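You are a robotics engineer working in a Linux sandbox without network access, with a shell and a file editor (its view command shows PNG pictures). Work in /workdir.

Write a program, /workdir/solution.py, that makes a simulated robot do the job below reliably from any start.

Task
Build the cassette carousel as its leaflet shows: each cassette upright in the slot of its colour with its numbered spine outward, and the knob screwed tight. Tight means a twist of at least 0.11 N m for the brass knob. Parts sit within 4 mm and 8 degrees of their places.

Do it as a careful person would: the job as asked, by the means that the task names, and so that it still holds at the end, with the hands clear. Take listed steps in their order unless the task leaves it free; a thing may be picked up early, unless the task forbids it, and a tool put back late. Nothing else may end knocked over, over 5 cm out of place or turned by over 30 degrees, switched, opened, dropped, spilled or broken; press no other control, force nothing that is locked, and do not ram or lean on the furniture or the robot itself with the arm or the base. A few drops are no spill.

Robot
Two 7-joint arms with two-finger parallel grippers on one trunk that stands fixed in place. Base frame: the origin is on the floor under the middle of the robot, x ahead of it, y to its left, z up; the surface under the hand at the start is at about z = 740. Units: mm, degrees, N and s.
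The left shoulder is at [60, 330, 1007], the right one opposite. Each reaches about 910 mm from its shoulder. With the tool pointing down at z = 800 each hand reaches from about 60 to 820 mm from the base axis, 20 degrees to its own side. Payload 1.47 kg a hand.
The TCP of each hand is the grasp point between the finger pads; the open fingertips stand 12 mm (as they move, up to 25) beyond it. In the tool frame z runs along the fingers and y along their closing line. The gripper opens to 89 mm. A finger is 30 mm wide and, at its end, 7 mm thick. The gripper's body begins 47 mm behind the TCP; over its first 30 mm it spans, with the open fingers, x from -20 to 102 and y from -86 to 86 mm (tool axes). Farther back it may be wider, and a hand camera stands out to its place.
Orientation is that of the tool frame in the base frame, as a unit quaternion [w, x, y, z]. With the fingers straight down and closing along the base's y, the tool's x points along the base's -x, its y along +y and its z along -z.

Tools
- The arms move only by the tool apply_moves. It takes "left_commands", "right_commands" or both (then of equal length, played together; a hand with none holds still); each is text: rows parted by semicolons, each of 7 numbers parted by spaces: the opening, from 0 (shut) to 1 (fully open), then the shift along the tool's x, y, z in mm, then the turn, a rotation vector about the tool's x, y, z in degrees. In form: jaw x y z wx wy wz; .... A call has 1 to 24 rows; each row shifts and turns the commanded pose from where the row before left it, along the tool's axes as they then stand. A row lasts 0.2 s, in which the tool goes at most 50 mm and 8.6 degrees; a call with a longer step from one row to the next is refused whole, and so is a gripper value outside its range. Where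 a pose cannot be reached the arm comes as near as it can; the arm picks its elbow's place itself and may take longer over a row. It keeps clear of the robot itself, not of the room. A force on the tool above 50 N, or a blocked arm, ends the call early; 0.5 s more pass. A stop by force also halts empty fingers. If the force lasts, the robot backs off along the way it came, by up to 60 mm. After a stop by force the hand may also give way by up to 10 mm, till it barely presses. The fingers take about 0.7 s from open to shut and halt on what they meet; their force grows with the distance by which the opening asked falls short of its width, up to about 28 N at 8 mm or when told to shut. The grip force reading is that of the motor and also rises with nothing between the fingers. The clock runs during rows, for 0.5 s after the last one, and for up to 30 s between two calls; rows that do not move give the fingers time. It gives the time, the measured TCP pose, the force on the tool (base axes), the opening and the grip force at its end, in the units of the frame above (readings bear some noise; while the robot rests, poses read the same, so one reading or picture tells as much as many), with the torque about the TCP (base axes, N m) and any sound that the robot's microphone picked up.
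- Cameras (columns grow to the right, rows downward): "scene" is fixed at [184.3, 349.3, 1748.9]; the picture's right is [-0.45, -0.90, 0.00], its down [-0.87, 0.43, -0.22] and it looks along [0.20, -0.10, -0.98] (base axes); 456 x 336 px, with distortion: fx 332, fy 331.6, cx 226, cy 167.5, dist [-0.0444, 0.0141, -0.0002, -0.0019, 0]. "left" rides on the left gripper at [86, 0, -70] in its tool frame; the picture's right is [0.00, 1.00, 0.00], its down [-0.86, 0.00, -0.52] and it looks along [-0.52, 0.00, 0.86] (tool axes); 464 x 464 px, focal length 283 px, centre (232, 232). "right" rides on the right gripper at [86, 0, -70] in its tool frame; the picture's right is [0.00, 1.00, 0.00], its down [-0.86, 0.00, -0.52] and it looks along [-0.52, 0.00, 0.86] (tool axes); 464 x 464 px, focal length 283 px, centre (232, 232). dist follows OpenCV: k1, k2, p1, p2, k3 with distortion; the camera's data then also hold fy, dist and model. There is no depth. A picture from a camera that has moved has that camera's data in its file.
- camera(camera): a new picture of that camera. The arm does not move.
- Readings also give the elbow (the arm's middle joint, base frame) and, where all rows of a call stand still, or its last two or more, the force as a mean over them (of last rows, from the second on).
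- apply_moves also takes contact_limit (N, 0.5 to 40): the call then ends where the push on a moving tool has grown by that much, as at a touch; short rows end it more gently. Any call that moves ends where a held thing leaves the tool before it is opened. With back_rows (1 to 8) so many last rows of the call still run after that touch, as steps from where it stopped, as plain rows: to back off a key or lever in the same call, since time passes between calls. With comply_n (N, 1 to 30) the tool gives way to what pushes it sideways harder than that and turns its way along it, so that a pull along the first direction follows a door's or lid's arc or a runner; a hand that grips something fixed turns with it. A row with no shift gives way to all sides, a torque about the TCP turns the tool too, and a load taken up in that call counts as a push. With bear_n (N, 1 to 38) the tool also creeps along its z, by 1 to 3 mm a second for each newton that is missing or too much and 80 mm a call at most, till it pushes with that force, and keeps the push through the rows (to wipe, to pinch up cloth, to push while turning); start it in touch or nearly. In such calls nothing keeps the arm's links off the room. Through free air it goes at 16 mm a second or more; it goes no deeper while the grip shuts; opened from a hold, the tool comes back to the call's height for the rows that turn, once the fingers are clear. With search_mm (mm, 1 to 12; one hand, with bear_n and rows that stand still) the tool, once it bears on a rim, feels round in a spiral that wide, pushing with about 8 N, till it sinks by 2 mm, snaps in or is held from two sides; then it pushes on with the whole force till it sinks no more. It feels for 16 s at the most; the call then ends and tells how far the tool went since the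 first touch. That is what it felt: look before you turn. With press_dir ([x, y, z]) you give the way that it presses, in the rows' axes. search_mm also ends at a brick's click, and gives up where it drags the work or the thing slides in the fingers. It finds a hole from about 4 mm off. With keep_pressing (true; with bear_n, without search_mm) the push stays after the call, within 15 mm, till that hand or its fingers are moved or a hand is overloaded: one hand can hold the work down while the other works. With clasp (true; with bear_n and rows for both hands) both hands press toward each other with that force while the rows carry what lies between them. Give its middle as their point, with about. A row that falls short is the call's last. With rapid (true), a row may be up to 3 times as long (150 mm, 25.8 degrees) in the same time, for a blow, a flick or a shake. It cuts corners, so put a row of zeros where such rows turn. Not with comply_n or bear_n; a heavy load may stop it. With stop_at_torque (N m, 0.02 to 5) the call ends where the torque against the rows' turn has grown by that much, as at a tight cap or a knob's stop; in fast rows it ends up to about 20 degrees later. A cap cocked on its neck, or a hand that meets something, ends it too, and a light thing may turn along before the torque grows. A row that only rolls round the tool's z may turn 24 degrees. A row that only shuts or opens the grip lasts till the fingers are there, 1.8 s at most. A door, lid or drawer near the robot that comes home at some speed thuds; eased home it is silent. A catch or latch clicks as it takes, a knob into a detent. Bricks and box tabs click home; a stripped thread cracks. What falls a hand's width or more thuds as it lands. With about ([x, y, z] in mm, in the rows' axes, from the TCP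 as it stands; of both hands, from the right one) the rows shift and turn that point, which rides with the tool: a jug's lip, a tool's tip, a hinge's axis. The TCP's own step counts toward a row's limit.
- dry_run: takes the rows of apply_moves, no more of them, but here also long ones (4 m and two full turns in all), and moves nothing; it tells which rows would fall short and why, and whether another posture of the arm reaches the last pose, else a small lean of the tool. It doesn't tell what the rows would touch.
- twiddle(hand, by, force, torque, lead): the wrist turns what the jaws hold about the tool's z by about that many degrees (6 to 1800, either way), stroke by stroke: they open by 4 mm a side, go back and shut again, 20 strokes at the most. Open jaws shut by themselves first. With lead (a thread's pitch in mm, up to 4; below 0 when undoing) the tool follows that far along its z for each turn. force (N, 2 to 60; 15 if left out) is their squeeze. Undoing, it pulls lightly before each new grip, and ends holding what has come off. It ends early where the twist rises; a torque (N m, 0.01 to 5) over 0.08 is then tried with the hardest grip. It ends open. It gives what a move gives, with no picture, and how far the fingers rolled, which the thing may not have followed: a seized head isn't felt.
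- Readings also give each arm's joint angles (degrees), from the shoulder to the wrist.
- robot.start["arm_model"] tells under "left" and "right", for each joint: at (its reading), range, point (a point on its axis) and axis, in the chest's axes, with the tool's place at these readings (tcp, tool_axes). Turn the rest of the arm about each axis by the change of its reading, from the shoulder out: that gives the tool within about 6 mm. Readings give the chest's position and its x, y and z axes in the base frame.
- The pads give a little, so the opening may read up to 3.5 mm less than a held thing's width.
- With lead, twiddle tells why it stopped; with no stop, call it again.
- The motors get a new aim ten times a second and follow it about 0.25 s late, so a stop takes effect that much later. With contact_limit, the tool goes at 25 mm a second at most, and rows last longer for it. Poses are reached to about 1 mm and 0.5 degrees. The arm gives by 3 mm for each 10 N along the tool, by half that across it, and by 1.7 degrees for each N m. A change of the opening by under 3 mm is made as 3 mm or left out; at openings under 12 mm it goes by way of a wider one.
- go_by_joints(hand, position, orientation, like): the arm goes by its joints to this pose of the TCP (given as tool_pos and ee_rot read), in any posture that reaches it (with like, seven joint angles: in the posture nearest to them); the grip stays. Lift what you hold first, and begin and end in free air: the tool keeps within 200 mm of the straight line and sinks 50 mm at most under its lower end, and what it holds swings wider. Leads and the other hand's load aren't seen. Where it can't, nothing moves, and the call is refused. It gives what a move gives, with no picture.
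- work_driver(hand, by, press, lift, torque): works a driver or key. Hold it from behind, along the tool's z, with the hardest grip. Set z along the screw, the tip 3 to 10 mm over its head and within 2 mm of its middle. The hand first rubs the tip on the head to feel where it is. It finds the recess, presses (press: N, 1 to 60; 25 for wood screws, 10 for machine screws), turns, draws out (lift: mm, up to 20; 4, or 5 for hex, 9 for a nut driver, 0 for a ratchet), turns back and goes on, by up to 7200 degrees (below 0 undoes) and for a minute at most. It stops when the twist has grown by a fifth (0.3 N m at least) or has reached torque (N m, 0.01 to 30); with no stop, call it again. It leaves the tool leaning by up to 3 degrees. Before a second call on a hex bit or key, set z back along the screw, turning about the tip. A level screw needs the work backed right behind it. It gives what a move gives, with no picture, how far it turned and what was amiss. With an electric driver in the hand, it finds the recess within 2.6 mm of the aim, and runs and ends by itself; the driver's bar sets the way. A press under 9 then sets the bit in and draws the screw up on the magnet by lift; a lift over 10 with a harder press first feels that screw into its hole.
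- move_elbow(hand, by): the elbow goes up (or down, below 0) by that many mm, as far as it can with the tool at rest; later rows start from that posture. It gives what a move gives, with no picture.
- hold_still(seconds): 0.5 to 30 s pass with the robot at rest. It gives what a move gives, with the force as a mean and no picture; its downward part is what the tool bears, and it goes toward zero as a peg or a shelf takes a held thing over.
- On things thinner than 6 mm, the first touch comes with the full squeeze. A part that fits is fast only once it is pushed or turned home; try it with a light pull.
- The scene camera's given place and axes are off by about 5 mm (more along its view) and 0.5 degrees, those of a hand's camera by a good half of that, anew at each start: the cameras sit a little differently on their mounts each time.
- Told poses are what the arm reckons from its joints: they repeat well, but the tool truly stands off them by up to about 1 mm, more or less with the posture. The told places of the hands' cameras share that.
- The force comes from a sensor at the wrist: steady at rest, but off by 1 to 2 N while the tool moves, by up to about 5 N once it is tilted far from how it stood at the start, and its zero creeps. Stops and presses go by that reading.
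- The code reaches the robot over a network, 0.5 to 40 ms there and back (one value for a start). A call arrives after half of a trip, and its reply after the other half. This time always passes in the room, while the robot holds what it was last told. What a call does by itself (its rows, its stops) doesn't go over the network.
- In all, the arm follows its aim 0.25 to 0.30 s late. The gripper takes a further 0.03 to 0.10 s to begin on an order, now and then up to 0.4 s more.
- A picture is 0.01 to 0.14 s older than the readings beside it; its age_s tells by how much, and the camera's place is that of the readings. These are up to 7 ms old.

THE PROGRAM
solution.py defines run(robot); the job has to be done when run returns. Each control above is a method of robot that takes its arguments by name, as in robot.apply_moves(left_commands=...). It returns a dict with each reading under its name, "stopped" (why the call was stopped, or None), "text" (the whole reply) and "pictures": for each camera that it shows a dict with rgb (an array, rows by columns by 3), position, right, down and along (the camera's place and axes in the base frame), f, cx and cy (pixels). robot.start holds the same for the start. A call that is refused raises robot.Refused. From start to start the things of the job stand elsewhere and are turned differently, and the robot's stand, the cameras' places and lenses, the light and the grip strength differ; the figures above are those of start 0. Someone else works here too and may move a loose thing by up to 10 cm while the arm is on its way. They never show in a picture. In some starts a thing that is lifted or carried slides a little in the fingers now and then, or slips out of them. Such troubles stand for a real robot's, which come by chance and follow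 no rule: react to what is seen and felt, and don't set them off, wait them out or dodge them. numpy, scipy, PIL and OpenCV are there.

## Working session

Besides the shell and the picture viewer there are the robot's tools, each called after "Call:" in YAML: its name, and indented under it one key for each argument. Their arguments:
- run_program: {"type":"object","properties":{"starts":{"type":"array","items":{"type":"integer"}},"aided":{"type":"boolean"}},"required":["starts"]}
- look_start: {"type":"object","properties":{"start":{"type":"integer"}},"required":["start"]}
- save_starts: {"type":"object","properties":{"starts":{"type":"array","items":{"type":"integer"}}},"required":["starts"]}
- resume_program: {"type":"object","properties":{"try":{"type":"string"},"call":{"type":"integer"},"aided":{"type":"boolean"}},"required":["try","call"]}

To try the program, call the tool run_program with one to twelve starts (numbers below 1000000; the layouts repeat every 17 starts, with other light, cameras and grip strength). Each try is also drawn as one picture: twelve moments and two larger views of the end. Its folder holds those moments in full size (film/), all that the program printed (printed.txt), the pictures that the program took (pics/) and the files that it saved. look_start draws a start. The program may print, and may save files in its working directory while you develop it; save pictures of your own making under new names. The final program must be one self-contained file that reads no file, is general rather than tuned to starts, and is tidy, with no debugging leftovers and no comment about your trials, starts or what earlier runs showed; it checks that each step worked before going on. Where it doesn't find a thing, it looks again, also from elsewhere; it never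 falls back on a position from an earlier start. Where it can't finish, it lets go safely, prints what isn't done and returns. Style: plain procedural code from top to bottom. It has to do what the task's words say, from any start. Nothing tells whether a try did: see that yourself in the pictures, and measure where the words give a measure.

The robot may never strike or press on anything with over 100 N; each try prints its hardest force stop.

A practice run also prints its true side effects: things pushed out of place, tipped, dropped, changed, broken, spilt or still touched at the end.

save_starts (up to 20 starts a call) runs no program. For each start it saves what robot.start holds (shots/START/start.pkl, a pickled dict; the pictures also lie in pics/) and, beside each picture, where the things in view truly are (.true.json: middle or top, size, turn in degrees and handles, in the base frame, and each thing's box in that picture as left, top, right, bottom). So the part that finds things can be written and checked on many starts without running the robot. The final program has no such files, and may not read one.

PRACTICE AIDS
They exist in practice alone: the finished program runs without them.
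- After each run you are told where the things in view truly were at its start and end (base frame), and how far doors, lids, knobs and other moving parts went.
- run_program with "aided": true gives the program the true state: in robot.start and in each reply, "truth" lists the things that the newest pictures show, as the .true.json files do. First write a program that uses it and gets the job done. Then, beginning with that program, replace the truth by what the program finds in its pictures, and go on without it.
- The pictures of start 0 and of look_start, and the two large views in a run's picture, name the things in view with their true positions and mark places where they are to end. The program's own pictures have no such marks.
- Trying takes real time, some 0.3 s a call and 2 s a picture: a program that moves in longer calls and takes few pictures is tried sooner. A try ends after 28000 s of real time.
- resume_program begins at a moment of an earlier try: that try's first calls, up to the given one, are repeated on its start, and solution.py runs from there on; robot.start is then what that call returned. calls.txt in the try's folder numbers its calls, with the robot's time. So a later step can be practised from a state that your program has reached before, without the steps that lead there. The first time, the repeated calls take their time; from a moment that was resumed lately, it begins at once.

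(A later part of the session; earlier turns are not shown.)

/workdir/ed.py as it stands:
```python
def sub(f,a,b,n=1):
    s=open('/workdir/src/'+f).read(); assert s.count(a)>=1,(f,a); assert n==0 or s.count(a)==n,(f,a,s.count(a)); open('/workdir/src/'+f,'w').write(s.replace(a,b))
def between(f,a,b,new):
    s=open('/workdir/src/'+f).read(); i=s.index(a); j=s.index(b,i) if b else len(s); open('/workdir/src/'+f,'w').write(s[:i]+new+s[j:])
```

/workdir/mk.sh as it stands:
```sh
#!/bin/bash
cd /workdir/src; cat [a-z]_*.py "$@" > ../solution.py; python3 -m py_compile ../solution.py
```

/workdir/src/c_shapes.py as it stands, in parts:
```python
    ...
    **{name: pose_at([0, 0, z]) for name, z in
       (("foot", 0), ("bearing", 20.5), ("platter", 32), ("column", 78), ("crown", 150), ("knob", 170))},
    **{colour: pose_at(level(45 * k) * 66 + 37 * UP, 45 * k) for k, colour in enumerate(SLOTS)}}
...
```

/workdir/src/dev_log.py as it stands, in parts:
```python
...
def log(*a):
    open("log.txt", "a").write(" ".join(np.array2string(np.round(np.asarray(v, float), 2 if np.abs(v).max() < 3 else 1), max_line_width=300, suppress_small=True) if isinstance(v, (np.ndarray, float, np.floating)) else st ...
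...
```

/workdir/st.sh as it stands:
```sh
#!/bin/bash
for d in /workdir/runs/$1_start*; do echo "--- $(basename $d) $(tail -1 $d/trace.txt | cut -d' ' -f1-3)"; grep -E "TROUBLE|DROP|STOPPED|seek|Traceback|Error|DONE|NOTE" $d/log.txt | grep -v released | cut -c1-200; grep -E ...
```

Call:
run_program:
  starts: [15,16,17,18]
  aided: true

```text
start 15: the program ran to its end; ended at 639 s after 484 calls; force stops 0; side effects: none; picture: runs/029_start15/film.png
truly, at the start (base frame, mm): carousel foot middle [686.0, 87.0, 831.0], turned 58.0 degrees; brass bearing middle [528.0, 173.0, 745.0], turned -165.0 degrees; carousel platter middle [683.0, -162.0, 763.0], turned -96.0 degrees; red cassette case middle [702.0, 348.0, 798.0], turned -90.0 degrees; orange cassette case middle [598.0, 302.0, 798.0], turned -90.0 degrees; yellow cassette case middle [702.0, 256.0, 798.0], turned -90.0 degrees; green cassette case middle [598.0, 394.0, 798.0], turned -90.0 degrees; teal cassette case middle [598.0, 256.0, 798.0], turned -90.0 degrees; blue cassette case middle [702.0, 302.0, 798.0], turned -90.0 degrees; purple cassette case middle [598.0, 348.0, 798.0], turned -90.0 degrees; pink cassette case middle [702.0, 394.0, 798.0], turned -90.0 degrees; carousel column middle [483.0, 89.0, 776.0], turned 65.0 degrees; carousel crown middle [490.0, -23.0, 750.0], turned 88.0 degrees; brass knob middle [501.0, 458.0, 755.0], turned 148.0 degrees; lantern post middle [505.0, -317.0, 828.0], turned -90.0 degrees; paper panel middle [623.0, -350.0, 811.0], turned -90.0 degrees
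truly, at the end (base frame, mm): carousel foot middle [665.0, 67.0, 831.0], turned 58.0 degrees; carousel platter middle [665.0, 67.0, 794.0], turned -60.0 degrees; red cassette case middle [607.0, 34.0, 831.0], turned -60.0 degrees; orange cassette case middle [647.0, 4.0, 831.0], turned -15.0 degrees; yellow cassette case middle [697.0, 10.0, 831.0], turned 30.0 degrees; green cassette case middle [728.0, 50.0, 832.0], turned 74.0 degrees; teal cassette case middle [598.0, 256.0, 798.0], turned -90.0 degrees; blue cassette case middle [681.0, 368.0, 766.0], turned 157.0 degrees; purple cassette case middle [631.0, 125.0, 832.0], turned -150.0 degrees; pink cassette case middle [602.0, 84.0, 831.0], turned -105.0 degrees; carousel column middle [665.0, 67.0, 853.0], turned 139.0 degrees; carousel crown middle [490.0, -23.0, 750.0], turned 88.0 degrees; brass knob middle [501.0, 458.0, 755.0], turned 148.0 degrees; lantern post middle [505.0, -421.0, 828.0], turned 0.0 degrees; lantern post middle [505.0, -369.0, 828.0], turned 90.0 degrees; lantern post middle [505.0, -473.0, 828.0], turned -90.0 degrees
At blue: the blue left the fingers.
tring(np.round(np.asarray(v, float), 2 if np.abs(v).max() < 3 else 1), max_line_width=300, suppress_small=True) if isinstance(v, (np.ndarray, float, np.floating)) else str(v) for v in a) + "\n")
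                                                                                            ~~~~~~~~~~~~~^^
    return umr_maximum(a, axis, None, out, keepdims, initial, where)
ValueError: zero-size array to reduction operation maximum which has no identity

start 16: the program ran to its end; ended at 1109 s after 711 calls; force stops 0; side effects: none; picture: runs/029_start16/film.png
truly, at the start (base frame, mm): carousel foot middle [649.0, 138.0, 831.0], turned 82.0 degrees; brass bearing middle [517.0, 119.0, 745.0], turned -142.0 degrees; carousel platter middle [636.0, -70.0, 763.0], turned -88.0 degrees; red cassette case middle [702.0, 348.0, 798.0], turned -90.0 degrees; orange cassette case middle [598.0, 302.0, 798.0], turned -90.0 degrees; yellow cassette case middle [702.0, 256.0, 798.0], turned -90.0 degrees; green cassette case middle [598.0, 394.0, 798.0], turned -90.0 degrees; teal cassette case middle [598.0, 256.0, 798.0], turned -90.0 degrees; blue cassette case middle [702.0, 302.0, 798.0], turned -90.0 degrees; purple cassette case middle [598.0, 348.0, 798.0], turned -90.0 degrees; pink cassette case middle [702.0, 394.0, 798.0], turned -90.0 degrees; carousel column middle [805.0, 70.0, 776.0], turned -177.0 degrees; carousel crown middle [465.0, -16.0, 750.0], turned 179.0 degrees; brass knob middle [487.0, 301.0, 755.0], turned -64.0 degrees; lantern post middle [505.0, -317.0, 828.0], turned -90.0 degrees; lantern post middle [505.0, -369.0, 828.0], turned 90.0 degrees
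truly, at the end (base frame, mm): carousel platter middle [681.0, 122.0, 794.0], turned 28.0 degrees; red cassette case middle [712.0, 62.0, 831.0], turned 28.0 degrees; orange cassette case middle [743.0, 102.0, 831.0], turned 73.0 degrees; yellow cassette case middle [739.0, 151.0, 831.0], turned 118.0 degrees; green cassette case middle [701.0, 184.0, 831.0], turned 162.0 degrees; teal cassette case middle [650.0, 179.0, 831.0], turned -152.0 degrees; blue cassette case middle [618.0, 142.0, 831.0], turned -107.0 degrees; purple cassette case middle [622.0, 91.0, 831.0], turned -63.0 degrees; pink cassette case middle [661.0, 58.0, 831.0], turned -17.0 degrees; carousel column middle [681.0, 122.0, 853.0], turned -92.0 degrees; carousel crown middle [682.0, 121.0, 899.0], turned 159.0 degrees; brass knob middle [682.0, 122.0, 925.0], turned 57.0 degrees; lantern post middle [505.0, -421.0, 828.0], turned 0.0 degrees; lantern post middle [505.0, -369.0, 828.0], turned 90.0 degrees; lantern post middle [505.0, -473.0, 828.0], turned -90.0 degrees; lantern post middle [505.0, -317.0, 828.0], turned -90.0 degrees
The carousel is built and its knob is tight.

start 17: the program ran to its end; ended at 929 s after 561 calls; force stops 0; side effects: none; picture: runs/029_start17/film.png
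truly, at the start (base frame, mm): carousel foot middle [453.0, 192.0, 831.0], turned -90.0 degrees; brass bearing middle [307.0, 283.0, 745.0], turned -145.0 degrees; carousel platter middle [448.0, -33.0, 763.0], turned -97.0 degrees; red cassette case middle [502.0, 448.0, 798.0], turned -90.0 degrees; orange cassette case middle [398.0, 402.0, 798.0], turned -90.0 degrees; yellow cassette case middle [502.0, 356.0, 798.0], turned -90.0 degrees; green cassette case middle [398.0, 494.0, 798.0], turned -90.0 degrees; teal cassette case middle [398.0, 356.0, 798.0], turned -90.0 degrees; blue cassette case middle [502.0, 402.0, 798.0], turned -90.0 degrees; purple cassette case middle [398.0, 448.0, 798.0], turned -90.0 degrees; pink cassette case middle [502.0, 494.0, 798.0], turned -90.0 degrees; carousel column middle [275.0, 416.0, 776.0], turned -122.0 degrees; carousel crown middle [261.0, 157.0, 750.0], turned -84.0 degrees; brass knob middle [344.0, 167.0, 755.0], turned 77.0 degrees; lantern post middle [305.0, -217.0, 828.0], turned -90.0 degrees; carousel leaflet middle [704.0, 145.0, 873.0], turned -94.0 degrees
truly, at the end (base frame, mm): carousel platter middle [453.0, 192.0, 794.0], turned -159.0 degrees; red cassette case middle [429.0, 253.0, 831.0], turned -159.0 degrees; orange cassette case middle [392.0, 218.0, 831.0], turned -114.0 degrees; yellow cassette case middle [390.0, 168.0, 831.0], turned -69.0 degrees; green cassette case middle [425.0, 131.0, 831.0], turned -24.0 degrees; teal cassette case middle [477.0, 130.0, 831.0], turned 21.0 degrees; blue cassette case middle [513.0, 165.0, 831.0], turned 66.0 degrees; purple cassette case middle [514.0, 216.0, 831.0], turned 111.0 degrees; pink cassette case middle [479.0, 251.0, 831.0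], turned 156.0 degrees; carousel crown middle [453.0, 192.0, 899.0], turned -99.0 degrees; brass knob middle [453.0, 192.0, 925.0], turned 117.0 degrees; lantern post middle [305.0, -373.0, 828.0], turned -90.0 degrees; lantern post middle [305.0, -321.0, 828.0], turned 0.0 degrees; paper panel middle [423.0, -250.0, 811.0], turned -90.0 degrees; paper panel middle [467.0, -250.0, 811.0], turned -90.0 degrees; paper panel middle [503.0, -250.0, 811.0], turned -90.0 degrees
The carousel is built and its knob is tight.

start 18: the program ran to its end; ended at 1037 s after 647 calls; force stops 0; side effects: none; picture: runs/029_start18/film.png
truly, at the start (base frame, mm): carousel foot middle [682.0, 126.0, 831.0], turned 112.0 degrees; brass bearing middle [524.0, 370.0, 745.0], turned -12.0 degrees; carousel platter middle [712.0, -112.0, 763.0], turned -81.0 degrees; red cassette case middle [752.0, 398.0, 798.0], turned -90.0 degrees; orange cassette case middle [648.0, 352.0, 798.0], turned -90.0 degrees; yellow cassette case middle [752.0, 306.0, 798.0], turned -90.0 degrees; green cassette case middle [648.0, 444.0, 798.0], turned -90.0 degrees; teal cassette case middle [648.0, 306.0, 798.0], turned -90.0 degrees; blue cassette case middle [752.0, 352.0, 798.0], turned -90.0 degrees; purple cassette case middle [648.0, 398.0, 798.0], turned -90.0 degrees; pink cassette case middle [752.0, 444.0, 798.0], turned -90.0 degrees; carousel column middle [841.0, 184.0, 776.0], turned 166.0 degrees; carousel crown middle [523.0, 97.0, 750.0], turned -61.0 degrees; brass knob middle [487.0, 303.0, 755.0], turned 2.0 degrees; lantern post middle [555.0, -267.0, 828.0], turned -90.0 degrees; lantern post middle [555.0, -319.0, 828.0], turned 90.0 degrees
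truly, at the end (base frame, mm): carousel platter middle [682.0, 126.0, 794.0], turned 5.0 degrees; red cassette case middle [687.0, 61.0, 831.0], turned 5.0 degrees; orange cassette case middle [732.0, 83.0, 831.0], turned 50.0 degrees; yellow cassette case middle [746.0, 131.0, 831.0], turned 95.0 degrees; green cassette case middle [723.0, 176.0, 831.0], turned 140.0 degrees; teal cassette case middle [675.0, 192.0, 831.0], turned -175.0 degrees; blue cassette case middle [630.0, 169.0, 831.0], turned -130.0 degrees; purple cassette case middle [615.0, 120.0, 831.0], turned -85.0 degrees; pink cassette case middle [638.0, 75.0, 831.0], turned -40.0 degrees; carousel crown middle [682.0, 126.0, 899.0], turned -90.0 degrees; brass knob middle [682.0, 126.0, 925.0], turned 63.0 degrees; lantern post middle [555.0, -423.0, 828.0], turned -90.0 degrees; lantern post middle [555.0, -371.0, 828.0], turned 0.0 degrees; lantern post middle [555.0, -319.0, 828.0], turned 90.0 degrees; lantern post middle [555.0, -267.0, 828.0], turned -90.0 degrees; brass post cap middle [525.0, -525.0, 753.0], turned 90.0 degrees
The carousel is built and its knob is tight.
```

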